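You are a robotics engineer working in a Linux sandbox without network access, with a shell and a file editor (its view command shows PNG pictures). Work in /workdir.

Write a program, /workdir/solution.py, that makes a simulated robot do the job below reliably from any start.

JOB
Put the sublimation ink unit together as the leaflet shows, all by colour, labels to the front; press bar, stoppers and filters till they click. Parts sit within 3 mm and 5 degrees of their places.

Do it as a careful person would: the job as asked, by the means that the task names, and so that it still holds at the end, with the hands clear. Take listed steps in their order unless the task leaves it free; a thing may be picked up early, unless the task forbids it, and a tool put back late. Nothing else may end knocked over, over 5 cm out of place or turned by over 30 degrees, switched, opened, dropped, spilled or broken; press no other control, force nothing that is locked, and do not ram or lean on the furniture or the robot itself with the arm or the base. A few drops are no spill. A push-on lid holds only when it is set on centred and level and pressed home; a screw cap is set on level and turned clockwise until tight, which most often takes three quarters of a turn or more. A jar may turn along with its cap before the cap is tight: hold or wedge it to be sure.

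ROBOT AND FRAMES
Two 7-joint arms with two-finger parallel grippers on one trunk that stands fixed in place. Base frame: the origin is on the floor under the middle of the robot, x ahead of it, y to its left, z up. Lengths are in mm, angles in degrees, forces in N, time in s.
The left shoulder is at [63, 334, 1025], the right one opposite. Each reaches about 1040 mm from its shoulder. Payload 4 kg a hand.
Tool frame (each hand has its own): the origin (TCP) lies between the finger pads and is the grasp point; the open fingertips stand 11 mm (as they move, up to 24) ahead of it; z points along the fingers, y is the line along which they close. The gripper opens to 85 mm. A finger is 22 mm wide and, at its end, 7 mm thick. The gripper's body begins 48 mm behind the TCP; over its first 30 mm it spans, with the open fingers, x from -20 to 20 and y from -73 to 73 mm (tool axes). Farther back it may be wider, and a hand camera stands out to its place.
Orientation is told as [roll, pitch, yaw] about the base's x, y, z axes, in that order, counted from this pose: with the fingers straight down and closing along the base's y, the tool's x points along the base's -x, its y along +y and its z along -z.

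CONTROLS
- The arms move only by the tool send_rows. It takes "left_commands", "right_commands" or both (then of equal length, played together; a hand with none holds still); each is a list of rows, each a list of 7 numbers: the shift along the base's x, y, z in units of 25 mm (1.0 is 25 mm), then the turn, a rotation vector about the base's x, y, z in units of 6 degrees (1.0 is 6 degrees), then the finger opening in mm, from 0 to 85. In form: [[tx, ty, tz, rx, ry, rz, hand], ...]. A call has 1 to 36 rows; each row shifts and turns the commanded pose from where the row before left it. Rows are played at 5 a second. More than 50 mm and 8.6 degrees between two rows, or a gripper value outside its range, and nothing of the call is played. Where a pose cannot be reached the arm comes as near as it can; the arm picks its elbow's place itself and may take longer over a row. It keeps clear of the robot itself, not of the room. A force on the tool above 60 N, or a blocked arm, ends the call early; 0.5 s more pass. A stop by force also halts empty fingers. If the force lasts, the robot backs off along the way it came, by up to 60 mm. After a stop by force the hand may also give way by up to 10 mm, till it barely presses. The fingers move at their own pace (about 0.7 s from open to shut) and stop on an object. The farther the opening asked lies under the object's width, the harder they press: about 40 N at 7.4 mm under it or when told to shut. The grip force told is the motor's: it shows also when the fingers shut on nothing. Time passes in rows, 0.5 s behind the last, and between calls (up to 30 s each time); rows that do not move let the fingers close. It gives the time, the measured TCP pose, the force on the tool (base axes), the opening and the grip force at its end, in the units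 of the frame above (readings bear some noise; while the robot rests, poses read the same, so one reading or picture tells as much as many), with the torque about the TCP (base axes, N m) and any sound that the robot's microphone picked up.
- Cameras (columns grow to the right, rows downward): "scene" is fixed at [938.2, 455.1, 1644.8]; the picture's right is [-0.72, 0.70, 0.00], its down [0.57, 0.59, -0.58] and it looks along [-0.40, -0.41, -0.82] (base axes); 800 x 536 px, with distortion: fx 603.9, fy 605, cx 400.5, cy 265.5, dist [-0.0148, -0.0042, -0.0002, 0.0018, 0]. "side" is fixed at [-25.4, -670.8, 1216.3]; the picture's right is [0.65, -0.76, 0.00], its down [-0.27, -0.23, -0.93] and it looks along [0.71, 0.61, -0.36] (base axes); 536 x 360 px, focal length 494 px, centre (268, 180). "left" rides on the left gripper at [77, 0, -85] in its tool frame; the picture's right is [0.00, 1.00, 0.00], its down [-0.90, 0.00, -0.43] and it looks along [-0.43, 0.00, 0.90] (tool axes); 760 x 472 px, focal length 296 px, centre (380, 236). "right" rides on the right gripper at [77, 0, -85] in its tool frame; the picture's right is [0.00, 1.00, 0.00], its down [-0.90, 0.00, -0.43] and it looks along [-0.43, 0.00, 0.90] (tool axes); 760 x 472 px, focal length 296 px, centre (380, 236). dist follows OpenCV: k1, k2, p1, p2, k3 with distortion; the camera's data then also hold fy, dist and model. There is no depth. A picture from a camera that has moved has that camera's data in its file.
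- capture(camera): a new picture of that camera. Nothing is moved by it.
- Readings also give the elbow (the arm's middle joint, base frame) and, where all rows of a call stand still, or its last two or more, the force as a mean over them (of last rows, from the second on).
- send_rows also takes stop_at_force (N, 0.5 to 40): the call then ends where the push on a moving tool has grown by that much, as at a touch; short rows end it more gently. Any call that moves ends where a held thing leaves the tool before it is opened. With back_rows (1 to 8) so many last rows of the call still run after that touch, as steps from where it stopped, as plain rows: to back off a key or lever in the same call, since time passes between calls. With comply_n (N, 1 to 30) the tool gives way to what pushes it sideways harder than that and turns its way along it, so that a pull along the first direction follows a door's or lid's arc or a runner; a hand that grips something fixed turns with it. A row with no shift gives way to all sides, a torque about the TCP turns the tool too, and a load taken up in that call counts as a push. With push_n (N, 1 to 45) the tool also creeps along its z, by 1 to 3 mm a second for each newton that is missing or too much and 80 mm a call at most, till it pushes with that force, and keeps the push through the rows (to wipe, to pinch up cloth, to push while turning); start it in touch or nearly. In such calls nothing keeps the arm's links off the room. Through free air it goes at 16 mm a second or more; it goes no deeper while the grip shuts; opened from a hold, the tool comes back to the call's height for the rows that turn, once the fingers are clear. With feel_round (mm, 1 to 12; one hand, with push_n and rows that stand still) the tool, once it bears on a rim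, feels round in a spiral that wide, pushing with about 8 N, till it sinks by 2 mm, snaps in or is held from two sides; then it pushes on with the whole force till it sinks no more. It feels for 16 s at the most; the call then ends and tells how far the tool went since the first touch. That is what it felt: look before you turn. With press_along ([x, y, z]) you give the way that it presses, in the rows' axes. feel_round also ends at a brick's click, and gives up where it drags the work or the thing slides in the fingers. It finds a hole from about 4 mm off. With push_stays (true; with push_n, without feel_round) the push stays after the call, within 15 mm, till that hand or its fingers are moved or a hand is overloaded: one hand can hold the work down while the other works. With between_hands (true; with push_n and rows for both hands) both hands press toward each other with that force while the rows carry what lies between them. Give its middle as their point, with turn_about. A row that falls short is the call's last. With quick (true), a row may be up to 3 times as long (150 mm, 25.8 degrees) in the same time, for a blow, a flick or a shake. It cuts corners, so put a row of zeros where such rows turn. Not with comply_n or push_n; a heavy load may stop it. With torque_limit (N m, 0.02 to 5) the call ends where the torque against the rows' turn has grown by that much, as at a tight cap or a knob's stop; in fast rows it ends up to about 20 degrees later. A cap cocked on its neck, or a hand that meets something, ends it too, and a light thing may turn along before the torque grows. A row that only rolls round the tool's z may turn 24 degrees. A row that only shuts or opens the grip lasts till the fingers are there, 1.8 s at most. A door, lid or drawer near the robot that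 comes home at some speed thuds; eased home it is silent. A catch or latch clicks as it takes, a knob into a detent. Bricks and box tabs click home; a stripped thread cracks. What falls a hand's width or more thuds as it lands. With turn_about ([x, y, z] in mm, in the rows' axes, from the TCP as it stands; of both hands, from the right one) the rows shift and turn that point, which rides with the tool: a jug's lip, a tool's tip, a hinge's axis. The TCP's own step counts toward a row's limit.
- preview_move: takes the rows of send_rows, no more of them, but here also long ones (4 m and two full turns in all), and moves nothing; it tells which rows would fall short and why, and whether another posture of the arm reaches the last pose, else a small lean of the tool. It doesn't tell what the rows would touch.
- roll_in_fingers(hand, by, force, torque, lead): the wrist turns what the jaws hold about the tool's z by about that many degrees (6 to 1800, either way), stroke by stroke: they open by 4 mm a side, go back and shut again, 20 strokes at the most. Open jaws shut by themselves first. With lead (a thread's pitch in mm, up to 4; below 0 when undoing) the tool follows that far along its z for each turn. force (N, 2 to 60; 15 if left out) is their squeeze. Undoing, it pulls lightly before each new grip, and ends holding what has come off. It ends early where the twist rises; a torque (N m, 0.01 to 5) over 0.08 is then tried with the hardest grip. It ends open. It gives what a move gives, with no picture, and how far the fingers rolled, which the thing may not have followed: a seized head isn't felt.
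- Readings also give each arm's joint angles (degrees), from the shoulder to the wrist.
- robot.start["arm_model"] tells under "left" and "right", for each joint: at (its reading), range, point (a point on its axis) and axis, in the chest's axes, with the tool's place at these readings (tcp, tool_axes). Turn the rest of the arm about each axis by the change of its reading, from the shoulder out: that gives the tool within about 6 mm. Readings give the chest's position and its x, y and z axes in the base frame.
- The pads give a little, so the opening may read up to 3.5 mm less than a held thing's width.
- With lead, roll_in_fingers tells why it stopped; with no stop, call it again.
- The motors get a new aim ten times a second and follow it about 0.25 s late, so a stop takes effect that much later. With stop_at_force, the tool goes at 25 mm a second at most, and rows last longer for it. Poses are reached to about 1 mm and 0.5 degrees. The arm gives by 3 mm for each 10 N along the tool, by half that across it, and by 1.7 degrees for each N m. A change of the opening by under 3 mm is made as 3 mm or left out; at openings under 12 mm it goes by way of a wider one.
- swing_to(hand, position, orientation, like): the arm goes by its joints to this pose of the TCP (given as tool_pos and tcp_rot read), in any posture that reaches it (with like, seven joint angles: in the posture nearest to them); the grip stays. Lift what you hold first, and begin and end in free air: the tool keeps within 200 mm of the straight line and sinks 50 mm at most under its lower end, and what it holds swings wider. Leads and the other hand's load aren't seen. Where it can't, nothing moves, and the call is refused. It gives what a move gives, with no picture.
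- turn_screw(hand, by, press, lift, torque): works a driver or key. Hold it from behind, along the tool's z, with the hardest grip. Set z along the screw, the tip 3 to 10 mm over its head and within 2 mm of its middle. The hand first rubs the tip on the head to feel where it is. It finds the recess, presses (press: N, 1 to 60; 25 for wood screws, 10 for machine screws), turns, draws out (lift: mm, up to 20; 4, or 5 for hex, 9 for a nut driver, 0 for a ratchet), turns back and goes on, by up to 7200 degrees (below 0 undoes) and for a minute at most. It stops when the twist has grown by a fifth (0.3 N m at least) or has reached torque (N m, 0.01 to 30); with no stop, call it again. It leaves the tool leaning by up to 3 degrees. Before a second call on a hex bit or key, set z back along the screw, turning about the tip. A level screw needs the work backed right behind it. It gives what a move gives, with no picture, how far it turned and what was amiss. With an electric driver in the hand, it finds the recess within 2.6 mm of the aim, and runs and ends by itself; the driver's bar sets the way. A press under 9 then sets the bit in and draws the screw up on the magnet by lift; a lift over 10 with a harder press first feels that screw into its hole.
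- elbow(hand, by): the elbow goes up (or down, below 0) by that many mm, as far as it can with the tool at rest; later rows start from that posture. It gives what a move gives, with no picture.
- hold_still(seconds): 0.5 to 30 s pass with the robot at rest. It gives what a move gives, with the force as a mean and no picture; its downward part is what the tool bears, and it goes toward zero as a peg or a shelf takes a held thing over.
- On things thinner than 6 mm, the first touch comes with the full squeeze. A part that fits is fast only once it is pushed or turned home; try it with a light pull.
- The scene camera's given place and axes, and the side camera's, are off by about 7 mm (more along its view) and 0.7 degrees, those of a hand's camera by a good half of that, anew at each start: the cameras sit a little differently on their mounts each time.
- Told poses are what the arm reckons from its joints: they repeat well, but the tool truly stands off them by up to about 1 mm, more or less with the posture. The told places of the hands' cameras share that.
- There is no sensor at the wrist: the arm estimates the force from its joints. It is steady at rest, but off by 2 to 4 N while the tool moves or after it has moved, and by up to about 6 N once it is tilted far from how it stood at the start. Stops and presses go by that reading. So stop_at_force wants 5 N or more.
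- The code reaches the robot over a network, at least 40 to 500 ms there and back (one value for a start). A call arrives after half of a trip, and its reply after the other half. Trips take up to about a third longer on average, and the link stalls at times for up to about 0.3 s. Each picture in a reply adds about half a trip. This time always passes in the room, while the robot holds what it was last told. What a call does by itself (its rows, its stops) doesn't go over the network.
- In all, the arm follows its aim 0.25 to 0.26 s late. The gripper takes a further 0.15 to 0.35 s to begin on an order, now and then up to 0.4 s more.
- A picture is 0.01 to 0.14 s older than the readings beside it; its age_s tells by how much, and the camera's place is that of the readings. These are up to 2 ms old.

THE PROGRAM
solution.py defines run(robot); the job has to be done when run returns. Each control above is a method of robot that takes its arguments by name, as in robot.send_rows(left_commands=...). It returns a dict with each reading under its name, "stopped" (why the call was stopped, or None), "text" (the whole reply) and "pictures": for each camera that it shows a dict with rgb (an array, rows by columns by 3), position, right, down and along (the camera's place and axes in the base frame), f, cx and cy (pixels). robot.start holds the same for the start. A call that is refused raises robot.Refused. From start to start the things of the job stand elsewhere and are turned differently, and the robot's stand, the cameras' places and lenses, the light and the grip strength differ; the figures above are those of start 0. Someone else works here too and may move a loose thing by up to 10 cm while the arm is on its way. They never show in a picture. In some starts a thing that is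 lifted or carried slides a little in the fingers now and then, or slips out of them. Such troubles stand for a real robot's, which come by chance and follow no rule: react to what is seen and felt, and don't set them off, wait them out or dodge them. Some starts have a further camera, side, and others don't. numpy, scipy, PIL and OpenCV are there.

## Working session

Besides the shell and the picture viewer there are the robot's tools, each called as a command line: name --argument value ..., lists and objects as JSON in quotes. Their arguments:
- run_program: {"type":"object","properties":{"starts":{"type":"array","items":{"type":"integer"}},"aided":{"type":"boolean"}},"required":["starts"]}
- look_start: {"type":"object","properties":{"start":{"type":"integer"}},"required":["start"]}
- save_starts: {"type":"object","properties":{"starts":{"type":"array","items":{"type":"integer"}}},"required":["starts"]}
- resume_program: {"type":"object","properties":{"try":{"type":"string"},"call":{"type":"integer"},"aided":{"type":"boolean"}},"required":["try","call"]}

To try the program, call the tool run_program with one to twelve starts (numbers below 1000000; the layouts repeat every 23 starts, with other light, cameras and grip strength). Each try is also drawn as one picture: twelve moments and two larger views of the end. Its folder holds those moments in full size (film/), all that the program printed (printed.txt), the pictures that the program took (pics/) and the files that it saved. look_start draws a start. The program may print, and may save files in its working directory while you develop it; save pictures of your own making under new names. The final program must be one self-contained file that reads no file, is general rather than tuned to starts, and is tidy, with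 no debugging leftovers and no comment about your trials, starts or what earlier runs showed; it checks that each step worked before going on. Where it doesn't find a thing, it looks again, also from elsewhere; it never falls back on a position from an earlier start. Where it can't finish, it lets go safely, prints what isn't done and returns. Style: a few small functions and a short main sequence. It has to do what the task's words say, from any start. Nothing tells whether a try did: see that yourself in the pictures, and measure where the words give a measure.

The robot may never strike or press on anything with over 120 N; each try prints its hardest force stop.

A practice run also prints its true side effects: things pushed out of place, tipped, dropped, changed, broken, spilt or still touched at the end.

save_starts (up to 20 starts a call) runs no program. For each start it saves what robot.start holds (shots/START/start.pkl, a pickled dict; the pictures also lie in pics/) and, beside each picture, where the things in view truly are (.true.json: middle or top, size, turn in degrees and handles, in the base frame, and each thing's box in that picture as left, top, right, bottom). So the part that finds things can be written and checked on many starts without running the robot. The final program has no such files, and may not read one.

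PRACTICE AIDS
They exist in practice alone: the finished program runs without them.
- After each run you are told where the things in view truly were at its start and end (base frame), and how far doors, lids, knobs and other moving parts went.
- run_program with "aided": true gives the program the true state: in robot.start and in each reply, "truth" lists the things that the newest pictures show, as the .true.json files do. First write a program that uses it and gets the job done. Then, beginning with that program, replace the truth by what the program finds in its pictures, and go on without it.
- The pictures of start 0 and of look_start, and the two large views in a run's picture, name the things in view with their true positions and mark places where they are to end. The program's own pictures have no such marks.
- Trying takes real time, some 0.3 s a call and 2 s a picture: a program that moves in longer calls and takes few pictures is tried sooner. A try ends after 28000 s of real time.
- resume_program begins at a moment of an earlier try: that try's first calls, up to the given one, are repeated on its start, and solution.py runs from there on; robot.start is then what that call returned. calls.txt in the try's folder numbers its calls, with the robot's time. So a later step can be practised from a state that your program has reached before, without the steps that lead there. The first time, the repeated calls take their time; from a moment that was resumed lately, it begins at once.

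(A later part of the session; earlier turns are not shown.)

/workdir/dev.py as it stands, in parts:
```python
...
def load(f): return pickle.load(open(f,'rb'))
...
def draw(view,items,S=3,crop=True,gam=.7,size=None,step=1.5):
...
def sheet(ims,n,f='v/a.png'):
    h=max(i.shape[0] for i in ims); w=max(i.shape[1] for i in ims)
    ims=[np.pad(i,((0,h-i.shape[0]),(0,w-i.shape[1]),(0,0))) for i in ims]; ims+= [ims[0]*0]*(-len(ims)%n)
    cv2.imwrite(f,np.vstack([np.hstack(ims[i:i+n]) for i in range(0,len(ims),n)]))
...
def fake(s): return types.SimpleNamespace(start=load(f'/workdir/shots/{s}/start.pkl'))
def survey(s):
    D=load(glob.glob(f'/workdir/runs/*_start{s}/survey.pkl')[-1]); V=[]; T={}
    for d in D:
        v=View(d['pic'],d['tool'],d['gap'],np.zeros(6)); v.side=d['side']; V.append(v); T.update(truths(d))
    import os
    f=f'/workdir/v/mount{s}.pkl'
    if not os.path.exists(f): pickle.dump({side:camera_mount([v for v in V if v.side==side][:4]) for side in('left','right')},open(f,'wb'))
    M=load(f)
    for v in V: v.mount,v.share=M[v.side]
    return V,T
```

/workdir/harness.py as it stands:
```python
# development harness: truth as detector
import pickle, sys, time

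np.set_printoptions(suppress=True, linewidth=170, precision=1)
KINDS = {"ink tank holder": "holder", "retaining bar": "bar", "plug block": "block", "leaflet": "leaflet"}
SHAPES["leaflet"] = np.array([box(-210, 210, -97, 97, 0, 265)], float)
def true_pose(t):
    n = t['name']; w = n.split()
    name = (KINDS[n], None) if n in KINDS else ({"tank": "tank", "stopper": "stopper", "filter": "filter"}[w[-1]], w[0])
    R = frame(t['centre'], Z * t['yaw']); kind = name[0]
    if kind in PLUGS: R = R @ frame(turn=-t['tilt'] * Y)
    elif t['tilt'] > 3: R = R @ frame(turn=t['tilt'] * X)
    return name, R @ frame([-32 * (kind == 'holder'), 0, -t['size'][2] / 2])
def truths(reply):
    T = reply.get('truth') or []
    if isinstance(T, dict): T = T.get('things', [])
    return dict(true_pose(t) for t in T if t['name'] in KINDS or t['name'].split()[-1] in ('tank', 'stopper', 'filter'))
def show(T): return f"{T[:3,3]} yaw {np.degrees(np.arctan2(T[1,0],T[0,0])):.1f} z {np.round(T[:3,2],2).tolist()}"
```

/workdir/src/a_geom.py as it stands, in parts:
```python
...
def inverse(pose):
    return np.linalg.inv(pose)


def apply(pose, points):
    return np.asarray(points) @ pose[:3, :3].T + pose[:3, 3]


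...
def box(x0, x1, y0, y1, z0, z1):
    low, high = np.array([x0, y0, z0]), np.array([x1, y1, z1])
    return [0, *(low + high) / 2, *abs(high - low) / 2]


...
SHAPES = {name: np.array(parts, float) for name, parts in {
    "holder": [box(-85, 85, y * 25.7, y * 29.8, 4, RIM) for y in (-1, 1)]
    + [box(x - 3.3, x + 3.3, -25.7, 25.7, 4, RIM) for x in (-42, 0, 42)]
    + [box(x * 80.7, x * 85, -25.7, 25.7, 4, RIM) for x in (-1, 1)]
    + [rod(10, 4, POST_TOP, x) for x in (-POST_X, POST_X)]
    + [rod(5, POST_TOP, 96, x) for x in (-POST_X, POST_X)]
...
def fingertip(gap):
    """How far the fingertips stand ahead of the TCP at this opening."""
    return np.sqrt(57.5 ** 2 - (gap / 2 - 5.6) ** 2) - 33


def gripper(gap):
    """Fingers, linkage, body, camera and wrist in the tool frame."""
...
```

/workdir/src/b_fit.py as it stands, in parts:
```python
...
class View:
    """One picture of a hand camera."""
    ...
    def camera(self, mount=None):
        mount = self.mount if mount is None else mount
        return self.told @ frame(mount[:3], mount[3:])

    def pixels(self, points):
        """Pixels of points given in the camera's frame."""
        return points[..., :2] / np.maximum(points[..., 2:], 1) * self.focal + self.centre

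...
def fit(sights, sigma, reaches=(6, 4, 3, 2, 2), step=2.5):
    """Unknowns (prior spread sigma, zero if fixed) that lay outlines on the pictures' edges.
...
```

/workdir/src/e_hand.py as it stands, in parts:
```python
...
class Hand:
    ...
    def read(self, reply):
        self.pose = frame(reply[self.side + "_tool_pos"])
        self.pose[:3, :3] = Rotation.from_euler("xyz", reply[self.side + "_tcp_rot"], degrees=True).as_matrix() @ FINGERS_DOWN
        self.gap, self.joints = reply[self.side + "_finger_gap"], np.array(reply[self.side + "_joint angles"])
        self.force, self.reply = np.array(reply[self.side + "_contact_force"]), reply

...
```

run_program --starts '[29,30,31,32,33,34,35,36,37,38,39,40]' --aided true

```text
start 29: the program ran to its end; ended at 48 s after 29 calls; force stops 0; side effects: none; picture: runs/014_start29/film.png
truly, at the start (base frame, mm): ink tank holder middle [641.0, 138.0, 808.0], turned -90.0 degrees; cyan ink tank middle [515.0, 347.0, 804.0], turned -65.0 degrees; magenta ink tank middle [514.0, 469.0, 804.0], turned -55.0 degrees; yellow ink tank middle [652.0, 340.0, 804.0], turned -92.0 degrees; black ink tank middle [606.0, 427.0, 804.0], turned -25.0 degrees; retaining bar middle [523.0, 213.0, 779.0], turned -61.0 degrees; cyan fill stopper middle [509.0, -26.0, 775.0], turned -90.0 degrees; magenta fill stopper middle [469.0, -156.0, 767.0], turned -122.0 degrees; yellow fill stopper middle [704.0, 59.0, 767.0], turned -86.0 degrees; black fill stopper middle [705.0, -65.0, 767.0], turned -11.0 degrees; cyan air filter middle [705.0, 137.0, 768.0], turned 108.0 degrees; magenta air filter middle [461.0, -19.0, 768.0], turned 79.0 degrees; yellow air filter middle [624.0, -41.0, 768.0],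 turned -177.0 degrees; black air filter middle [460.0, -75.0, 769.0], turned 14.0 degrees; plug block middle [530.0, -5.0, 766.0], turned -90.0 degrees; leaflet middle [643.0, -335.0, 893.0], turned -104.0 degrees
truly, at the end (base frame, mm): ink tank holder middle [641.0, 138.0, 808.0], turned -90.0 degrees; cyan ink tank middle [515.0, 347.0, 804.0], turned -65.0 degrees; magenta ink tank middle [514.0, 469.0, 804.0], turned -55.0 degrees; yellow ink tank middle [652.0, 340.0, 804.0], turned -92.0 degrees; black ink tank middle [606.0, 427.0, 804.0], turned -25.0 degrees; retaining bar middle [523.0, 213.0, 779.0], turned -61.0 degrees; cyan fill stopper middle [509.0, -26.0, 775.0], turned -90.0 degrees; magenta fill stopper middle [469.0, -156.0, 767.0], turned -122.0 degrees; yellow fill stopper middle [704.0, 59.0, 767.0], turned -86.0 degrees; black fill stopper middle [705.0, -65.0, 767.0], turned -11.0 degrees; cyan air filter middle [705.0, 137.0, 768.0], turned 108.0 degrees; magenta air filter middle [461.0, -19.0, 768.0], turned 79.0 degrees; yellow air filter middle [624.0, -41.0, 768.0], turned -177.0 degrees; black air filter middle [460.0, -75.0, 769.0], turned 14.0 degrees; lint roller middle [772.0, -40.0, 786.0], turned -86.0 degrees; sticky roll middle [776.0, -94.0, 786.0], turned to 0.0 degrees (shut 0.0, open 360.0)
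truly, parts that move: sticky roll turns from 0 (shut) to 360 (open) degrees: 0 at the start, 0 to 0 on the way, 0 at the end

start 30: the program ran to its end; ended at 45 s after 29 calls; force stops 0; side effects: none; picture: runs/014_start30/film.png
truly, at the start (base frame, mm): ink tank holder middle [691.0, 88.0, 808.0], turned -90.0 degrees; cyan ink tank middle [604.0, 309.0, 804.0], turned -91.0 degrees; magenta ink tank middle [706.0, 410.0, 804.0], turned 7.0 degrees; yellow ink tank middle [686.0, 285.0, 804.0], turned 14.0 degrees; black ink tank middle [775.0, 185.0, 804.0], turned 124.0 degrees; retaining bar middle [580.0, 156.0, 779.0], turned -66.0 degrees; cyan fill stopper middle [744.0, -79.0, 767.0], turned -80.0 degrees; magenta fill stopper middle [551.0, 308.0, 767.0], turned 155.0 degrees; yellow fill stopper middle [516.0, -113.0, 767.0], turned 66.0 degrees; black fill stopper middle [559.0, -34.0, 775.0], turned -90.0 degrees; cyan air filter middle [520.0, -166.0, 768.0], turned -29.0 degrees; magenta air filter middle [652.0, -90.0, 768.0], turned -54.0 degrees; yellow air filter middle [699.0, -87.0, 768.0], turned 3.0 degrees; black air filter middle [514.0, -68.0, 768.0], turned 105.0 degrees; plug block middle [580.0, -55.0, 766.0], turned -90.0 degrees; leaflet middle [693.0, -385.0, 893.0], turned -104.0 degrees
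truly, at the end (base frame, mm): ink tank holder middle [691.0, 88.0, 808.0], turned -90.0 degrees; cyan ink tank middle [604.0, 309.0, 804.0], turned -91.0 degrees; magenta ink tank middle [706.0, 410.0, 804.0], turned 7.0 degrees; yellow ink tank middle [686.0, 285.0, 804.0], turned 14.0 degrees; black ink tank middle [775.0, 185.0, 804.0], turned 124.0 degrees; retaining bar middle [580.0, 156.0, 779.0], turned -66.0 degrees; cyan fill stopper middle [744.0, -79.0, 767.0], turned -80.0 degrees; magenta fill stopper middle [551.0, 308.0, 767.0], turned 155.0 degrees; yellow fill stopper middle [516.0, -113.0, 767.0], turned 66.0 degrees; black fill stopper middle [559.0, -34.0, 775.0], turned -90.0 degrees; cyan air filter middle [520.0, -166.0, 768.0], turned -29.0 degrees; magenta air filter middle [652.0, -90.0, 768.0], turned -54.0 degrees; yellow air filter middle [699.0, -87.0, 768.0], turned 3.0 degrees; black air filter middle [514.0, -68.0, 768.0], turned 105.0 degrees; plug block middle [580.0, -55.0, 766.0], turned -90.0 degrees; lint roller middle [822.0, -90.0, 786.0], turned -86.0 degrees
truly, parts that move: sticky roll turns from 0 (shut) to 360 (open) degrees: 0 at the start, 0 to 0 on the way, 0 at the end

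start 31: the program ran to its end; ended at 49 s after 29 calls; force stops 0; side effects: none; picture: runs/014_start31/film.png
truly, at the start (base frame, mm): ink tank holder middle [691.0, 88.0, 808.0], turned -90.0 degrees; cyan ink tank middle [595.0, 236.0, 804.0], turned 166.0 degrees; magenta ink tank middle [778.0, 297.0, 804.0], turned -47.0 degrees; yellow ink tank middle [663.0, 277.0, 804.0], turned 35.0 degrees; black ink tank middle [555.0, 313.0, 804.0], turned -36.0 degrees; retaining bar middle [507.0, 145.0, 765.0], turned -77.0 degrees; cyan fill stopper middle [734.0, -73.0, 767.0], turned -5.0 degrees; magenta fill stopper middle [519.0, -105.0, 767.0], turned 76.0 degrees; yellow fill stopper middle [516.0, -18.0, 767.0], turned -154.0 degrees; black fill stopper middle [754.0, 171.0, 767.0], turned -9.0 degrees; cyan air filter middle [519.0, -176.0, 768.0], turned 8.0 degrees; magenta air filter middle [601.0, -118.0, 780.0], turned -90.0 degrees; yellow air filter middle [743.0, -125.0, 768.0], turned -92.0 degrees; black air filter middle [669.0, -99.0, 768.0], turned 110.0 degrees; plug block middle [580.0, -55.0, 766.0], turned -90.0 degrees; leaflet middle [693.0, -385.0, 893.0], turned -104.0 degrees
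truly, at the end (base frame, mm): ink tank holder middle [691.0, 88.0, 808.0], turned -90.0 degrees; cyan ink tank middle [595.0, 236.0, 804.0], turned 166.0 degrees; magenta ink tank middle [778.0, 297.0, 804.0], turned -47.0 degrees; yellow ink tank middle [663.0, 277.0, 804.0], turned 35.0 degrees; black ink tank middle [555.0, 313.0, 804.0], turned -36.0 degrees; retaining bar middle [507.0, 145.0, 765.0], turned -77.0 degrees; cyan fill stopper middle [734.0, -73.0, 767.0], turned -5.0 degrees; magenta fill stopper middle [519.0, -105.0, 767.0], turned 76.0 degrees; yellow fill stopper middle [516.0, -18.0, 767.0], turned -154.0 degrees; black fill stopper middle [754.0, 171.0, 767.0], turned -9.0 degrees; cyan air filter middle [519.0, -176.0, 768.0], turned 8.0 degrees; magenta air filter middle [601.0, -118.0, 780.0], turned -90.0 degrees; yellow air filter middle [743.0, -125.0, 768.0], turned -92.0 degrees; black air filter middle [669.0, -99.0, 768.0], turned 110.0 degrees; plug block middle [580.0, -55.0, 766.0], turned -90.0 degrees; lint roller middle [822.0, -90.0, 786.0], turned -86.0 degrees
truly, parts that move: sticky roll turns from 0 (shut) to 360 (open) degrees: 0 at the start, 0 to 0 on the way, 0 at the end

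start 32: the program ran to its end; ended at 45 s after 29 calls; force stops 0; side effects: none; picture: runs/014_start32/film.png
truly, at the start (base frame, mm): ink tank holder middle [635.0, 153.0, 808.0], turned -92.0 degrees; cyan ink tank middle [517.0, 345.0, 804.0], turned -76.0 degrees; magenta ink tank middle [723.0, 256.0, 804.0], turned 152.0 degrees; yellow ink tank middle [600.0, 355.0, 804.0], turned -117.0 degrees; black ink tank middle [710.0, 471.0, 804.0], turned -98.0 degrees; retaining bar middle [527.0, 211.0, 779.0], turned -66.0 degrees; cyan fill stopper middle [663.0, -57.0, 767.0], turned 110.0 degrees; magenta fill stopper middle [472.0, -123.0, 767.0], turned 143.0 degrees; yellow fill stopper middle [461.0, 67.0, 767.0], turned 144.0 degrees; black fill stopper middle [610.0, -72.0, 767.0], turned -18.0 degrees; cyan air filter middle [690.0, -8.0, 768.0], turned 11.0 degrees; magenta air filter middle [466.0, 15.0, 768.0], turned -117.0 degrees; yellow air filter middle [662.0, 343.0, 768.0], turned 7.0 degrees; black air filter middle [551.0, -26.0, 780.0], turned -90.0 degrees; plug block middle [530.0, -5.0, 766.0], turned -90.0 degrees; leaflet middle [643.0, -335.0, 893.0], turned -104.0 degrees
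truly, at the end (base frame, mm): ink tank holder middle [635.0, 153.0, 808.0], turned -92.0 degrees; cyan ink tank middle [517.0, 345.0, 804.0], turned -76.0 degrees; magenta ink tank middle [723.0, 256.0, 804.0], turned 152.0 degrees; yellow ink tank middle [600.0, 355.0, 804.0], turned -117.0 degrees; black ink tank middle [710.0, 471.0, 804.0], turned -98.0 degrees; retaining bar middle [527.0, 211.0, 779.0], turned -66.0 degrees; cyan fill stopper middle [663.0, -57.0, 767.0], turned 110.0 degrees; magenta fill stopper middle [472.0, -123.0, 767.0], turned 143.0 degrees; yellow fill stopper middle [461.0, 67.0, 767.0], turned 144.0 degrees; black fill stopper middle [610.0, -72.0, 767.0], turned -18.0 degrees; cyan air filter middle [690.0, -8.0, 768.0], turned 11.0 degrees; magenta air filter middle [466.0, 15.0, 768.0], turned -117.0 degrees; yellow air filter middle [662.0, 343.0, 768.0], turned 7.0 degrees; black air filter middle [551.0, -26.0, 780.0], turned -90.0 degrees; lint roller middle [772.0, -40.0, 786.0], turned -86.0 degrees; sticky roll middle [776.0, -94.0, 786.0], turned to 0.0 degrees (shut 0.0, open 360.0)
truly, parts that move: sticky roll turns from 0 (shut) to 360 (open) degrees: 0 at the start, 0 to 0 on the way, 0 at the end

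start 33: the program ran to its end; ended at 42 s after 29 calls; force stops 0; side effects: none; picture: runs/014_start33/film.png
truly, at the start (base frame, mm): ink tank holder middle [697.0, 169.0, 808.0], turned -90.0 degrees; cyan ink tank middle [616.0, 346.0, 804.0], turned -83.0 degrees; magenta ink tank middle [614.0, 455.0, 804.0], turned -25.0 degrees; yellow ink tank middle [739.0, 351.0, 804.0], turned -134.0 degrees; black ink tank middle [544.0, 424.0, 804.0], turned -82.0 degrees; retaining bar middle [577.0, 200.0, 779.0], turned -65.0 degrees; cyan fill stopper middle [516.0, -46.0, 767.0], turned 24.0 degrees; magenta fill stopper middle [559.0, 58.0, 775.0], turned -90.0 degrees; yellow fill stopper middle [512.0, 73.0, 767.0], turned 116.0 degrees; black fill stopper middle [559.0, 16.0, 775.0], turned -90.0 degrees; cyan air filter middle [647.0, -8.0, 768.0], turned 68.0 degrees; magenta air filter middle [655.0, -71.0, 768.0], turned 3.0 degrees; yellow air filter middle [601.0, 58.0, 780.0], turned -90.0 degrees; black air filter middle [723.0, -62.0, 768.0], turned 165.0 degrees; plug block middle [580.0, -5.0, 766.0], turned -90.0 degrees; leaflet middle [687.0, -330.0, 893.0], turned -106.0 degrees
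truly, at the end (base frame, mm): ink tank holder middle [697.0, 169.0, 808.0], turned -90.0 degrees; cyan ink tank middle [616.0, 346.0, 804.0], turned -83.0 degrees; magenta ink tank middle [614.0, 455.0, 804.0], turned -25.0 degrees; yellow ink tank middle [739.0, 351.0, 804.0], turned -134.0 degrees; black ink tank middle [544.0, 424.0, 804.0], turned -82.0 degrees; retaining bar middle [577.0, 200.0, 779.0], turned -65.0 degrees; cyan fill stopper middle [516.0, -46.0, 767.0], turned 24.0 degrees; magenta fill stopper middle [559.0, 58.0, 775.0], turned -90.0 degrees; yellow fill stopper middle [512.0, 73.0, 767.0], turned 116.0 degrees; black fill stopper middle [559.0, 16.0, 775.0], turned -90.0 degrees; cyan air filter middle [647.0, -8.0, 768.0], turned 68.0 degrees; magenta air filter middle [655.0, -71.0, 768.0], turned 3.0 degrees; yellow air filter middle [601.0, 58.0, 780.0], turned -90.0 degrees; black air filter middle [723.0, -62.0, 768.0], turned 165.0 degrees; plug block middle [580.0, -5.0, 766.0], turned -90.0 degrees; lint roller middle [822.0, -40.0, 786.0], turned -86.0 degrees
truly, parts that move: sticky roll turns from 0 (shut) to 360 (open) degrees: 0 at the start, 0 to 0 on the way, 0 at the end

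start 34: the program ran to its end; ended at 45 s after 29 calls; force stops 0; side effects: none; picture: runs/014_start34/film.png
truly, at the start (base frame, mm): ink tank holder middle [722.0, 154.0, 808.0], turned -80.0 degrees; cyan ink tank middle [582.0, 355.0, 804.0], turned -89.0 degrees; magenta ink tank middle [752.0, 482.0, 804.0], turned -25.0 degrees; yellow ink tank middle [701.0, 355.0, 804.0], turned -34.0 degrees; black ink tank middle [582.0, 432.0, 804.0], turned 64.0 degrees; retaining bar middle [584.0, 204.0, 779.0], turned -55.0 degrees; cyan fill stopper middle [667.0, -19.0, 767.0], turned -167.0 degrees; magenta fill stopper middle [640.0, -66.0, 767.0], turned -110.0 degrees; yellow fill stopper middle [517.0, -141.0, 767.0], turned -113.0 degrees; black fill stopper middle [511.0, -103.0, 767.0], turned 180.0 degrees; cyan air filter middle [518.0, -46.0, 768.0], turned 49.0 degrees; magenta air filter middle [601.0, -68.0, 780.0], turned -90.0 degrees; yellow air filter middle [681.0, -82.0, 768.0], turned -121.0 degrees; black air filter middle [745.0, -74.0, 768.0], turned -24.0 degrees; plug block middle [580.0, -5.0, 766.0], turned -90.0 degrees; leaflet middle [693.0, -335.0, 893.0], turned -104.0 degrees
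truly, at the end (base frame, mm): ink tank holder middle [722.0, 154.0, 808.0], turned -80.0 degrees; cyan ink tank middle [582.0, 355.0, 804.0], turned -89.0 degrees; magenta ink tank middle [752.0, 482.0, 804.0], turned -25.0 degrees; yellow ink tank middle [701.0, 355.0, 804.0], turned -34.0 degrees; black ink tank middle [582.0, 432.0, 804.0], turned 64.0 degrees; retaining bar middle [584.0, 204.0, 779.0], turned -55.0 degrees; cyan fill stopper middle [667.0, -19.0, 767.0], turned -167.0 degrees; magenta fill stopper middle [640.0, -66.0, 767.0], turned -110.0 degrees; yellow fill stopper middle [517.0, -141.0, 767.0], turned -113.0 degrees; black fill stopper middle [511.0, -103.0, 767.0], turned 180.0 degrees; cyan air filter middle [518.0, -46.0, 768.0], turned 49.0 degrees; magenta air filter middle [601.0, -68.0, 780.0], turned -90.0 degrees; yellow air filter middle [681.0, -82.0, 768.0], turned -121.0 degrees; black air filter middle [745.0, -74.0, 768.0], turned -24.0 degrees; plug block middle [580.0, -5.0, 766.0], turned -90.0 degrees; lint roller middle [822.0, -40.0, 786.0], turned -86.0 degrees
truly, parts that move: sticky roll turns from 0 (shut) to 360 (open) degrees: 0 at the start, 0 to 0 on the way, 0 at the end
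3 None 2.2305188168470003

start 35: the program ran to its end; ended at 43 s after 29 calls; force stops 0; side effects: none; picture: runs/014_start35/film.png
truly, at the start (base frame, mm): ink tank holder middle [703.0, 42.0, 808.0], turned -90.0 degrees; cyan ink tank middle [573.0, 245.0, 804.0], turned -110.0 degrees; magenta ink tank middle [695.0, 306.0, 804.0], turned 87.0 degrees; yellow ink tank middle [717.0, 235.0, 804.0], turned 164.0 degrees; black ink tank middle [635.0, 394.0, 804.0], turned 110.0 degrees; retaining bar middle [575.0, 108.0, 779.0], turned -62.0 degrees; cyan fill stopper middle [559.0, -126.0, 775.0], turned -90.0 degrees; magenta fill stopper middle [753.0, -120.0, 767.0], turned 136.0 degrees; yellow fill stopper middle [512.0, -107.0, 767.0], turned 108.0 degrees; black fill stopper middle [512.0, -72.0, 767.0], turned -122.0 degrees; cyan air filter middle [515.0, -36.0, 768.0], turned -111.0 degrees; magenta air filter middle [705.0, -136.0, 768.0], turned 38.0 degrees; yellow air filter middle [601.0, -42.0, 780.0], turned -90.0 degrees; black air filter middle [601.0, -126.0, 780.0], turned -90.0 degrees; plug block middle [580.0, -105.0, 766.0], turned -90.0 degrees
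truly, at the end (base frame, mm): ink tank holder middle [703.0, 42.0, 808.0], turned -90.0 degrees; cyan ink tank middle [573.0, 245.0, 804.0], turned -110.0 degrees; magenta ink tank middle [695.0, 306.0, 804.0], turned 87.0 degrees; yellow ink tank middle [717.0, 235.0, 804.0], turned 164.0 degrees; black ink tank middle [635.0, 394.0, 804.0], turned 110.0 degrees; retaining bar middle [575.0, 108.0, 779.0], turned -62.0 degrees; cyan fill stopper middle [559.0, -126.0, 775.0], turned -90.0 degrees; magenta fill stopper middle [753.0, -120.0, 767.0], turned 136.0 degrees; yellow fill stopper middle [512.0, -107.0, 767.0], turned 108.0 degrees; black fill stopper middle [512.0, -72.0, 767.0], turned -122.0 degrees; cyan air filter middle [515.0, -36.0, 768.0], turned -111.0 degrees; magenta air filter middle [705.0, -136.0, 768.0], turned 38.0 degrees; yellow air filter middle [601.0, -42.0, 780.0], turned -90.0 degrees; black air filter middle [601.0, -126.0, 780.0], turned -90.0 degrees; plug block middle [580.0, -105.0, 766.0], turned -90.0 degrees; lint roller middle [822.0, -140.0, 786.0], turned -86.0 degrees
truly, parts that move: sticky roll turns from 0 (shut) to 360 (open) degrees: 0 at the start, 0 to 0 on the way, 0 at the end
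0 None 2.2724785331199477

start 36: the program ran to its end; ended at 50 s after 29 calls; force stops 0; side effects: none; picture: runs/014_start36/film.png
truly, at the start (base frame, mm): ink tank holder middle [691.0, 38.0, 808.0], turned -90.0 degrees; cyan ink tank middle [628.0, 243.0, 804.0], turned -90.0 degrees; magenta ink tank middle [589.0, 308.0, 804.0], turned -179.0 degrees; yellow ink tank middle [700.0, 249.0, 804.0], turned 146.0 degrees; black ink tank middle [634.0, 417.0, 804.0], turned 80.0 degrees; retaining bar middle [575.0, 102.0, 779.0], turned -62.0 degrees; cyan fill stopper middle [751.0, 19.0, 767.0], turned 85.0 degrees; magenta fill stopper middle [734.0, -166.0, 767.0], turned 71.0 degrees; yellow fill stopper middle [516.0, -88.0, 767.0], turned 134.0 degrees; black fill stopper middle [570.0, -82.0, 775.0], turned -96.0 degrees; cyan air filter middle [671.0, -163.0, 768.0], turned 131.0 degrees; magenta air filter middle [746.0, -123.0, 768.0], turned -93.0 degrees; yellow air filter middle [514.0, -182.0, 768.0], turned 67.0 degrees; black air filter middle [607.0, -128.0, 780.0], turned -96.0 degrees; plug block middle [588.0, -105.0, 766.0], turned -96.0 degrees; leaflet middle [696.0, -437.0, 893.0], turned -103.0 degrees
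truly, at the end (base frame, mm): ink tank holder middle [691.0, 38.0, 808.0], turned -90.0 degrees; cyan ink tank middle [628.0, 243.0, 804.0], turned -90.0 degrees; magenta ink tank middle [589.0, 308.0, 804.0], turned -179.0 degrees; yellow ink tank middle [700.0, 249.0, 804.0], turned 146.0 degrees; black ink tank middle [634.0, 417.0, 804.0], turned 80.0 degrees; retaining bar middle [575.0, 102.0, 779.0], turned -62.0 degrees; cyan fill stopper middle [751.0, 19.0, 767.0], turned 85.0 degrees; magenta fill stopper middle [734.0, -166.0, 767.0], turned 71.0 degrees; yellow fill stopper middle [516.0, -88.0, 767.0], turned 134.0 degrees; black fill stopper middle [570.0, -82.0, 775.0], turned -96.0 degrees; cyan air filter middle [671.0, -163.0, 768.0], turned 131.0 degrees; magenta air filter middle [746.0, -123.0, 768.0], turned -93.0 degrees; yellow air filter middle [514.0, -182.0, 768.0], turned 67.0 degrees; black air filter middle [607.0, -128.0, 780.0], turned -96.0 degrees; plug block middle [588.0, -105.0, 766.0], turned -96.0 degrees; lint roller middle [823.0, -140.0, 786.0], turned -86.0 degrees
truly, parts that move: sticky roll turns from 0 (shut) to 360 (open) degrees: 0 at the start, 0 to 0 on the way, 0 at the end

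start 37: the program ran to its end; ended at 39 s after 29 calls; force stops 0; side effects: none; picture: runs/014_start37/film.png
truly, at the start (base frame, mm): ink tank holder middle [665.0, 110.0, 808.0], turned -87.0 degrees; cyan ink tank middle [509.0, 301.0, 804.0], turned 33.0 degrees; magenta ink tank middle [562.0, 409.0, 804.0], turned 3.0 degrees; yellow ink tank middle [598.0, 309.0, 804.0], turned 64.0 degrees; black ink tank middle [706.0, 329.0, 804.0], turned -82.0 degrees; retaining bar middle [543.0, 140.0, 779.0], turned -66.0 degrees; cyan fill stopper middle [683.0, -110.0, 767.0], turned 71.0 degrees; magenta fill stopper middle [694.0, -59.0, 767.0], turned 78.0 degrees; yellow fill stopper middle [459.0, -111.0, 767.0], turned 4.0 degrees; black fill stopper middle [529.0, -35.0, 775.0], turned -91.0 degrees; cyan air filter middle [624.0, -62.0, 768.0], turned -156.0 degrees; magenta air filter middle [569.0, -120.0, 780.0], turned -91.0 degrees; yellow air filter middle [572.0, 6.0, 780.0], turned -91.0 degrees; black air filter middle [468.0, 70.0, 768.0], turned 107.0 degrees; leaflet middle [635.0, -378.0, 893.0], turned -100.0 degrees; plug block middle [549.0, -57.0, 766.0], turned -91.0 degrees
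truly, at the end (base frame, mm): ink tank holder middle [665.0, 110.0, 808.0], turned -87.0 degrees; cyan ink tank middle [509.0, 301.0, 804.0], turned 33.0 degrees; magenta ink tank middle [562.0, 409.0, 804.0], turned 3.0 degrees; yellow ink tank middle [598.0, 309.0, 804.0], turned 64.0 degrees; black ink tank middle [706.0, 329.0, 804.0], turned -82.0 degrees; retaining bar middle [543.0, 140.0, 779.0], turned -66.0 degrees; cyan fill stopper middle [683.0, -110.0, 767.0], turned 71.0 degrees; magenta fill stopper middle [694.0, -59.0, 767.0], turned 78.0 degrees; yellow fill stopper middle [459.0, -111.0, 767.0], turned 4.0 degrees; black fill stopper middle [529.0, -35.0, 775.0], turned -91.0 degrees; cyan air filter middle [624.0, -62.0, 768.0], turned -156.0 degrees; magenta air filter middle [569.0, -120.0, 780.0], turned -91.0 degrees; yellow air filter middle [572.0, 6.0, 780.0], turned -91.0 degrees; black air filter middle [468.0, 70.0, 768.0], turned 107.0 degrees; lint roller middle [773.0, -90.0, 786.0], turned -86.0 degrees; plug block middle [549.0, -57.0, 766.0], turned -91.0 degrees
truly, parts that move: sticky roll turns from 0 (shut) to 360 (open) degrees: 0 at the start, 0 to 0 on the way, 0 at the end

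start 38: the program ran to its end; ended at 39 s after 29 calls; force stops 0; side effects: none; picture: runs/014_start38/film.png
truly, at the start (base frame, mm): ink tank holder middle [675.0, 123.0, 808.0], turned -89.0 degrees; cyan ink tank middle [516.0, 295.0, 804.0], turned -96.0 degrees; magenta ink tank middle [535.0, 381.0, 804.0], turned 20.0 degrees; yellow ink tank middle [691.0, 307.0, 804.0], turned 171.0 degrees; black ink tank middle [610.0, 384.0, 804.0], turned -143.0 degrees; retaining bar middle [464.0, 148.0, 766.0], turned -105.0 degrees; cyan fill stopper middle [509.0, -76.0, 775.0], turned -90.0 degrees; magenta fill stopper middle [475.0, -206.0, 767.0], turned 77.0 degrees; yellow fill stopper middle [703.0, -48.0, 767.0], turned 35.0 degrees; black fill stopper middle [538.0, 161.0, 767.0], turned 71.0 degrees; cyan air filter middle [624.0, -46.0, 768.0], turned -4.0 degrees; magenta air filter middle [622.0, -132.0, 768.0], turned 4.0 degrees; yellow air filter middle [581.0, 276.0, 768.0], turned 18.0 degrees; black air filter middle [466.0, -24.0, 768.0], turned -8.0 degrees; plug block middle [530.0, -55.0, 766.0], turned -90.0 degrees; flower transfer middle [820.0, 270.0, 760.0], its own corners [[765.0, 314.0, 760.0], [776.0, 215.0, 760.0], [875.0, 225.0, 760.0], [865.0, 325.0, 760.0]], 100% lying open
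truly, at the end (base frame, mm): ink tank holder middle [675.0, 123.0, 808.0], turned -89.0 degrees; cyan ink tank middle [516.0, 295.0, 804.0], turned -96.0 degrees; magenta ink tank middle [535.0, 381.0, 804.0], turned 20.0 degrees; yellow ink tank middle [691.0, 307.0, 804.0], turned 171.0 degrees; black ink tank middle [610.0, 384.0, 804.0], turned -143.0 degrees; retaining bar middle [464.0, 148.0, 766.0], turned -105.0 degrees; cyan fill stopper middle [509.0, -76.0, 775.0], turned -90.0 degrees; magenta fill stopper middle [475.0, -206.0, 767.0], turned 77.0 degrees; yellow fill stopper middle [703.0, -48.0, 767.0], turned 35.0 degrees; black fill stopper middle [538.0, 161.0, 767.0], turned 71.0 degrees; cyan air filter middle [624.0, -46.0, 768.0], turned -4.0 degrees; magenta air filter middle [622.0, -132.0, 768.0], turned 4.0 degrees; yellow air filter middle [581.0, 276.0, 768.0], turned 18.0 degrees; black air filter middle [466.0, -24.0, 768.0], turned -8.0 degrees; lint roller middle [772.0, -90.0, 786.0], turned -86.0 degrees; sticky roll middle [776.0, -144.0, 786.0], turned to 0.0 degrees (shut 0.0, open 360.0)
truly, parts that move: sticky roll turns from 0 (shut) to 360 (open) degrees: 0 at the start, 0 to 0 on the way, 0 at the end

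start 39: the program ran to its end; ended at 42 s after 29 calls; force stops 0; side effects: none; picture: runs/014_start39/film.png
truly, at the start (base frame, mm): ink tank holder middle [691.0, 38.0, 808.0], turned -90.0 degrees; cyan ink tank middle [549.0, 253.0, 804.0], turned 30.0 degrees; magenta ink tank middle [782.0, 143.0, 804.0], turned -62.0 degrees; yellow ink tank middle [715.0, 241.0, 804.0], turned -111.0 degrees; black ink tank middle [644.0, 342.0, 804.0], turned 172.0 degrees; retaining bar middle [529.0, 105.0, 766.0], turned -113.0 degrees; cyan fill stopper middle [525.0, -107.0, 767.0], turned 92.0 degrees; magenta fill stopper middle [559.0, -42.0, 775.0], turned -90.0 degrees; yellow fill stopper middle [615.0, 96.0, 767.0], turned 89.0 degrees; black fill stopper middle [559.0, -84.0, 775.0], turned -90.0 degrees; cyan air filter middle [734.0, -135.0, 768.0], turned 77.0 degrees; magenta air filter middle [517.0, -178.0, 768.0], turned 141.0 degrees; yellow air filter middle [753.0, 26.0, 768.0], turned 146.0 degrees; black air filter middle [682.0, -146.0, 768.0], turned 38.0 degrees; plug block middle [580.0, -105.0, 766.0], turned -90.0 degrees; leaflet middle [693.0, -435.0, 893.0], turned -104.0 degrees
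truly, at the end (base frame, mm): ink tank holder middle [691.0, 38.0, 808.0], turned -90.0 degrees; cyan ink tank middle [549.0, 253.0, 804.0], turned 30.0 degrees; magenta ink tank middle [782.0, 143.0, 804.0], turned -62.0 degrees; yellow ink tank middle [715.0, 241.0, 804.0], turned -111.0 degrees; black ink tank middle [644.0, 342.0, 804.0], turned 172.0 degrees; retaining bar middle [529.0, 105.0, 766.0], turned -113.0 degrees; cyan fill stopper middle [525.0, -107.0, 767.0], turned 92.0 degrees; magenta fill stopper middle [559.0, -42.0, 775.0], turned -90.0 degrees; yellow fill stopper middle [615.0, 96.0, 767.0], turned 89.0 degrees; black fill stopper middle [559.0, -84.0, 775.0], turned -90.0 degrees; cyan air filter middle [734.0, -135.0, 768.0], turned 77.0 degrees; magenta air filter middle [517.0, -178.0, 768.0], turned 141.0 degrees; yellow air filter middle [753.0, 26.0, 768.0], turned 146.0 degrees; black air filter middle [682.0, -146.0, 768.0], turned 38.0 degrees; plug block middle [580.0, -105.0, 766.0], turned -90.0 degrees; lint roller middle [822.0, -140.0, 786.0], turned -86.0 degrees
truly, parts that move: sticky roll turns from 0 (shut) to 360 (open) degrees: 0 at the start, 0 to 0 on the way, 0 at the end

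start 40: the program ran to its end; ended at 53 s after 29 calls; force stops 0; side effects: none; picture: runs/014_start40/film.png
truly, at the start (base frame, mm): ink tank holder middle [707.0, 71.0, 808.0], turned -98.0 degrees; cyan ink tank middle [559.0, 280.0, 804.0], turned -99.0 degrees; magenta ink tank middle [653.0, 418.0, 804.0], turned 13.0 degrees; yellow ink tank middle [731.0, 262.0, 804.0], turned -87.0 degrees; black ink tank middle [734.0, 370.0, 804.0], turned -65.0 degrees; retaining bar middle [575.0, 158.0, 779.0], turned -62.0 degrees; cyan fill stopper middle [528.0, -173.0, 767.0], turned -50.0 degrees; magenta fill stopper middle [715.0, -127.0, 767.0], turned -150.0 degrees; yellow fill stopper middle [674.0, -97.0, 767.0], turned -158.0 degrees; black fill stopper middle [517.0, 7.0, 767.0], turned 163.0 degrees; cyan air filter middle [654.0, -134.0, 768.0], turned 179.0 degrees; magenta air filter middle [512.0, 42.0, 768.0], turned -131.0 degrees; yellow air filter middle [601.0, 8.0, 780.0], turned -90.0 degrees; black air filter middle [513.0, -58.0, 768.0], turned -63.0 degrees; plug block middle [580.0, -55.0, 766.0], turned -90.0 degrees; leaflet middle [693.0, -385.0, 893.0], turned -104.0 degrees
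truly, at the end (base frame, mm): ink tank holder middle [707.0, 71.0, 808.0], turned -98.0 degrees; cyan ink tank middle [559.0, 280.0, 804.0], turned -99.0 degrees; magenta ink tank middle [653.0, 418.0, 804.0], turned 13.0 degrees; yellow ink tank middle [731.0, 262.0, 804.0], turned -87.0 degrees; black ink tank middle [734.0, 370.0, 804.0], turned -65.0 degrees; retaining bar middle [575.0, 158.0, 779.0], turned -62.0 degrees; cyan fill stopper middle [528.0, -173.0, 767.0], turned -50.0 degrees; magenta fill stopper middle [715.0, -127.0, 767.0], turned -150.0 degrees; yellow fill stopper middle [674.0, -97.0, 767.0], turned -158.0 degrees; black fill stopper middle [517.0, 7.0, 767.0], turned 163.0 degrees; cyan air filter middle [654.0, -134.0, 768.0], turned 179.0 degrees; magenta air filter middle [512.0, 42.0, 768.0], turned -131.0 degrees; yellow air filter middle [601.0, 8.0, 780.0], turned -90.0 degrees; black air filter middle [513.0, -58.0, 768.0], turned -63.0 degrees; plug block middle [580.0, -55.0, 766.0], turned -90.0 degrees; lint roller middle [822.0, -90.0, 786.0], turned -86.0 degrees
truly, parts that move: sticky roll turns from 0 (shut) to 360 (open) degrees: 0 at the start, 0 to 0 on the way, 0 at the end
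```

```bash
cd /workdir && python - <<'E'
s=open('dev.py').read()
s=s[:s.index("def survey(s)")]+'''def survey(s,true_mount=True):
    import os
    D=load(sorted(glob.glob(f'/workdir/runs/*_start{s}/survey.pkl'))[0]); V=[]; T={}
    for d in D:
        v=View(d['pic'],d['tool'],d['gap'],np.zeros(6)); v.side=d['side']; V.append(v); T.update(truths(d))
    f=f'/workdir/v/mount{s}.pkl'
    if not os.path.exists(f):
        M={}
        for side in('left','right'):
            sights=[(v,SHAPES[n[0]],lambda c,v=v,n=n: inverse(v.camera(c))@T[n],[(gripper(v.gap),inverse(v.camera())@v.tool)]) for v in V if v.side==side for n in T if n[0] in('holder','block','tank')]
            M[side]=fit(sights,[4,4,4,.5,.5,.5],(10,8,5,3,2,2),4)[:2]
        pickle.dump(M,open(f,'wb'))
    M=load(f)
    for v in V:
        v.true_mount,v.share=M[v.side]
        if true_mount: v.mount=v.true_mount
    return V,T
'''
open('dev.py','w').write(s)
E
cat > u2.py <<'E'
from dev import *
ims=[]
for s in range(23,41):
    V,T=survey(s); print(s,V[0].mount,'%.2f'%V[0].share,V[-1].mount,'%.2f'%V[-1].share)
    for v in (V[-3-8 if s<29 else 4],V[-3]): ims.append(v.rgb[:300:1,60:700,::-1].astype(np.uint8))
sheet([cv2.resize(i,None,fx=.6,fy=.6,interpolation=cv2.INTER_AREA) for i in ims],4)
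E
time python u2.py
```

```text
23 [0.6 2.5 3.9 0.1 0.2 0. ] 0.60 [-0.7 -1.5  6.3 -0.  -0.3 -0.1] 0.68
24 [ 0.5 -1.1 -0.3 -0.2  0.2  0.5] 0.66 [ 0.7  0.2 -0.6 -0.5  0.4 -0.2] 0.69
25 [-0.  -0.9 -5.2  0.1 -0.5  0.1] 0.69 [-1.2 -1.8  8.7 -0.1 -0.  -0.1] 0.72
26 [ 0.5  2.6 -3.1 -0.1  0.3 -0.1] 0.58 [ 3.5  1.5 -5.9 -0.1  0.4 -0. ] 0.64
27 [ 5.4  0.5 -2.5  0.2 -0.3  0.1] 0.60 [-1.2  2.3  0.7  0.1  0.2  0.2] 0.63
28 [  0.    1.7 -10.    0.2  -0.4   0.2] 0.66 [-1.3  2.9  3.  -0.   0.  -0.6] 0.69
29 [-1.7 -4.8  9.3  0.3 -0.2 -0.2] 0.61 [ 0.4  3.2  8.4 -0.1 -0.4 -0.5] 0.70
30 [-4.3  3.2 -1.7 -0.2  0.1 -0.1] 0.64 [-0.3 -0.7 -8.7 -0.  -0.5  0.6] 0.63
31 [ 3.1 -1.   7.7 -0.3  0.7 -0.1] 0.61 [ 0.2  0.7  5.9 -0.2  0.  -0.5] 0.64
32 [-1.1 -3.  -0.  -0.1  0.1  0.1] 0.62 [-2.9 -0.9  8.5 -0.3  0.2  0.1] 0.60
33 [-0.3 -4.  -4.4 -0.1  0.5  0.3] 0.54 [ 1.9  4.6  3.4 -0.  -0.2 -0.1] 0.60
34 [-0.8 -0.8 -1.8 -0.1 -0.1  0.3] 0.65 [ 3.4 -4.9 -5.3  0.  -0.2  0.2] 0.69
35 [ 0.3 -3.3  2.1 -0.3 -0.1 -0.1] 0.67 [ 2.   4.2 -2.2 -0.2 -0.6  0.4] 0.55
36 [ 0.2 -4.1 -4.5 -0.2  0.4  0. ] 0.59 [-1.9  0.6  2.4 -0.2  0.  -0.1] 0.62
37 [-0.3  4.1  0.5  0.1  0.1 -0.4] 0.60 [ 0.5 -2.4 -2.6  0.2 -0.1 -0.1] 0.64
38 [ 3.6 -1.6 -6.3  0.1  0.   0.4] 0.62 [-0.5 -3.5  7.2 -1.3 -0.  -0.8] 0.53
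39 [-0.7 -2.7 -3.9 -0.1  0.1 -0.1] 0.62 [-2.6 -5.7 -7.1 -0.2 -0.   0.1] 0.63
40 [-1.5 -0.7 -4.  -0.3  0.2 -0.1] 0.59 [ 2.9  2.5  1.5  0.1 -0.  -0.1] 0.71
real	1m20.449s
user	1m17.543s
sys	0m0.745s
```

View /workdir/v/a.png

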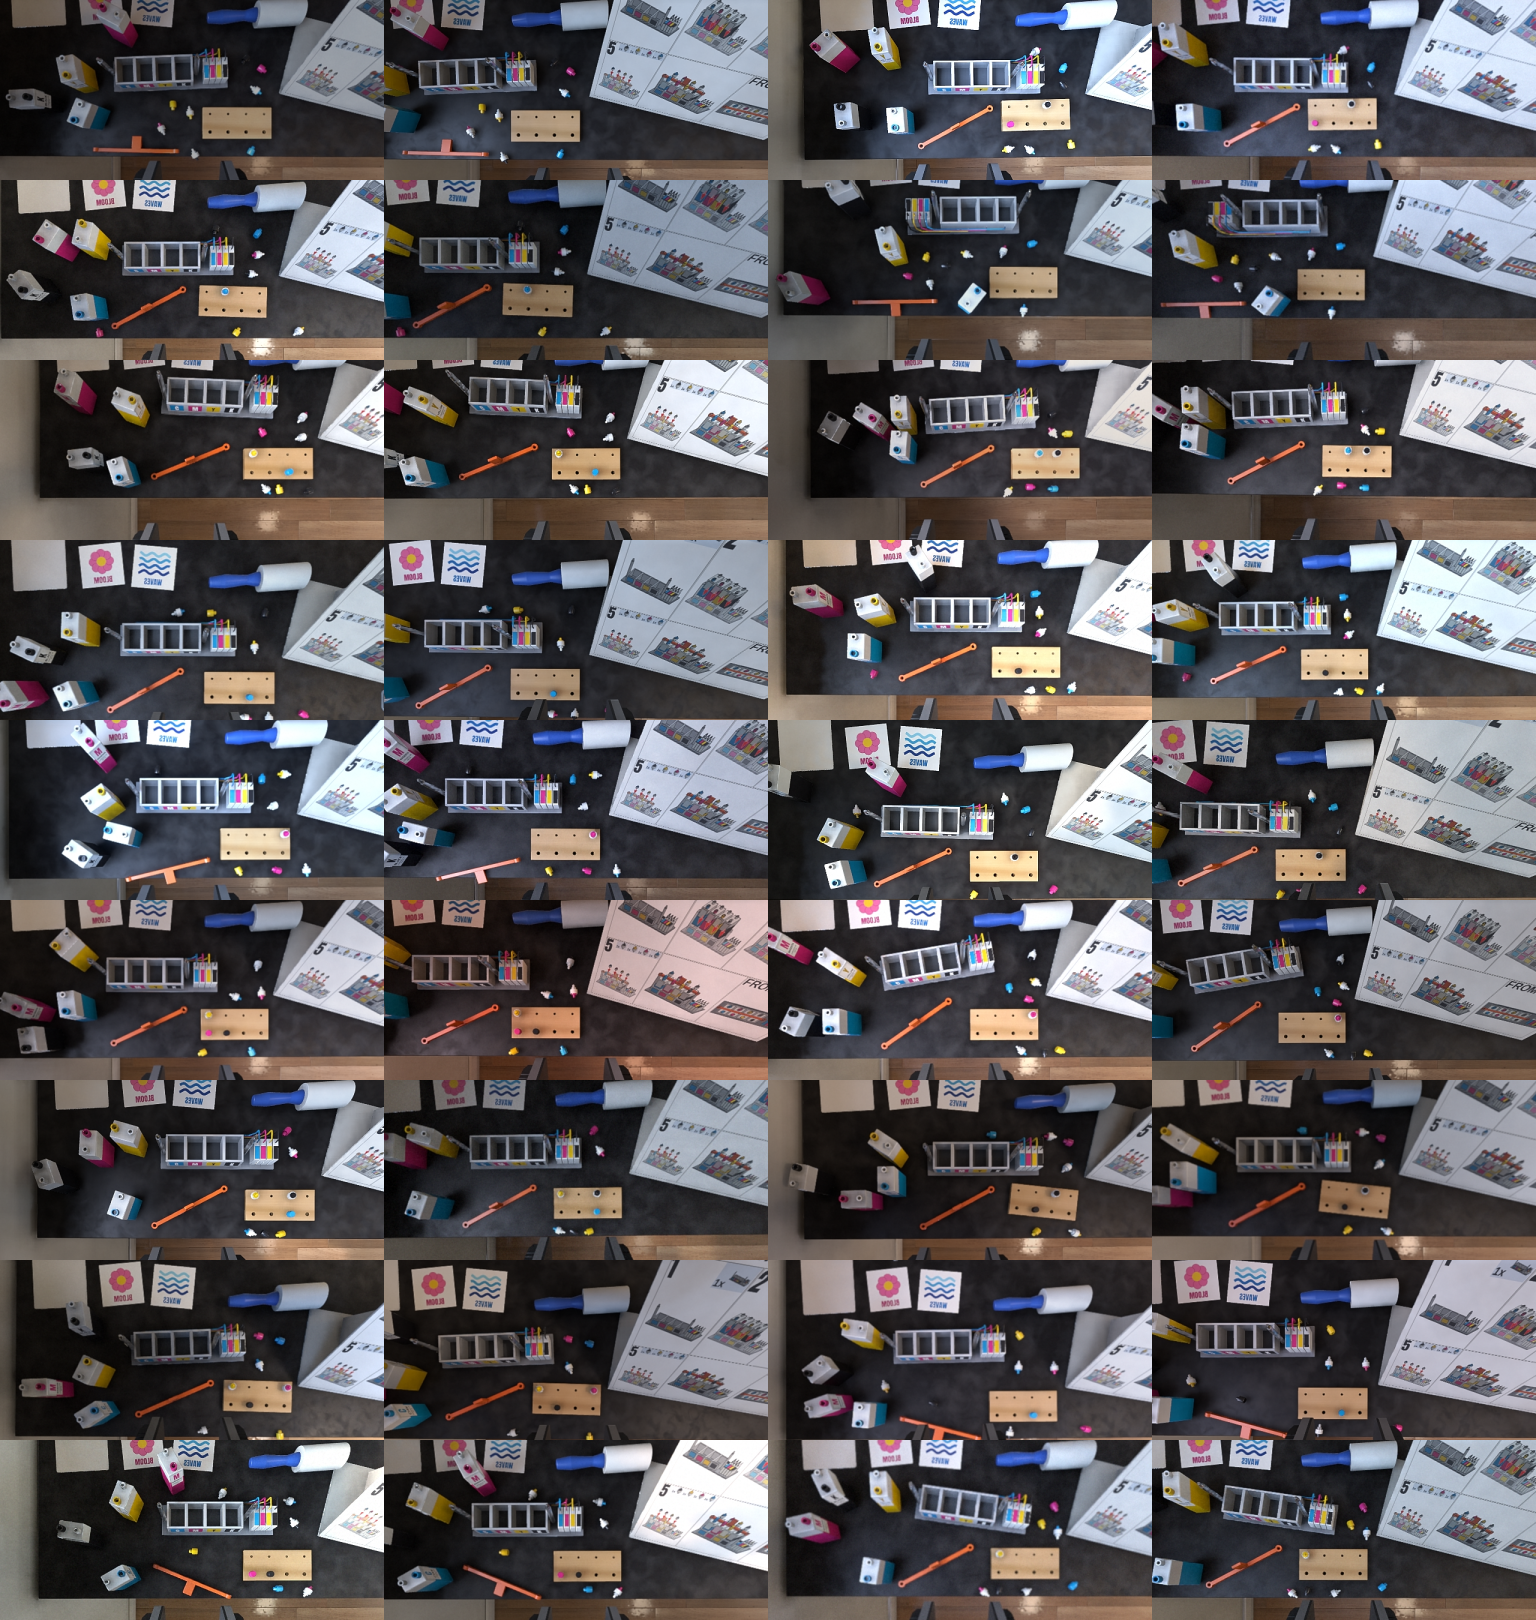

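```bash
cd /workdir && cat > u3.py <<'E'
from dev import *
ims=[]
def pads(gap):
    tip=fingertip(gap)
    return np.array([box(-11,11,s*gap/2,s*(gap/2+6.6),tip-37.5,tip) for s in(-1,1)])
for s,i in ((30,11),(30,12),(35,1),(39,4)):
    V,T=survey(s); v=V[i]
    c=v.pixels(apply(inverse(v.camera())@v.tool,np.array([0,-v.gap/2-4,fingertip(v.gap)-20])))
    for items in ([],[(pads(v.gap),v.tool)]):
        im=draw(v,items,S=4,gam=.55); ims.append(cv2.getRectSubPix(im,(380,600),(c[0]*4,c[1]*4+20)))
sheet(ims,4)
E
python u3.py
```

```text
(no output)
```

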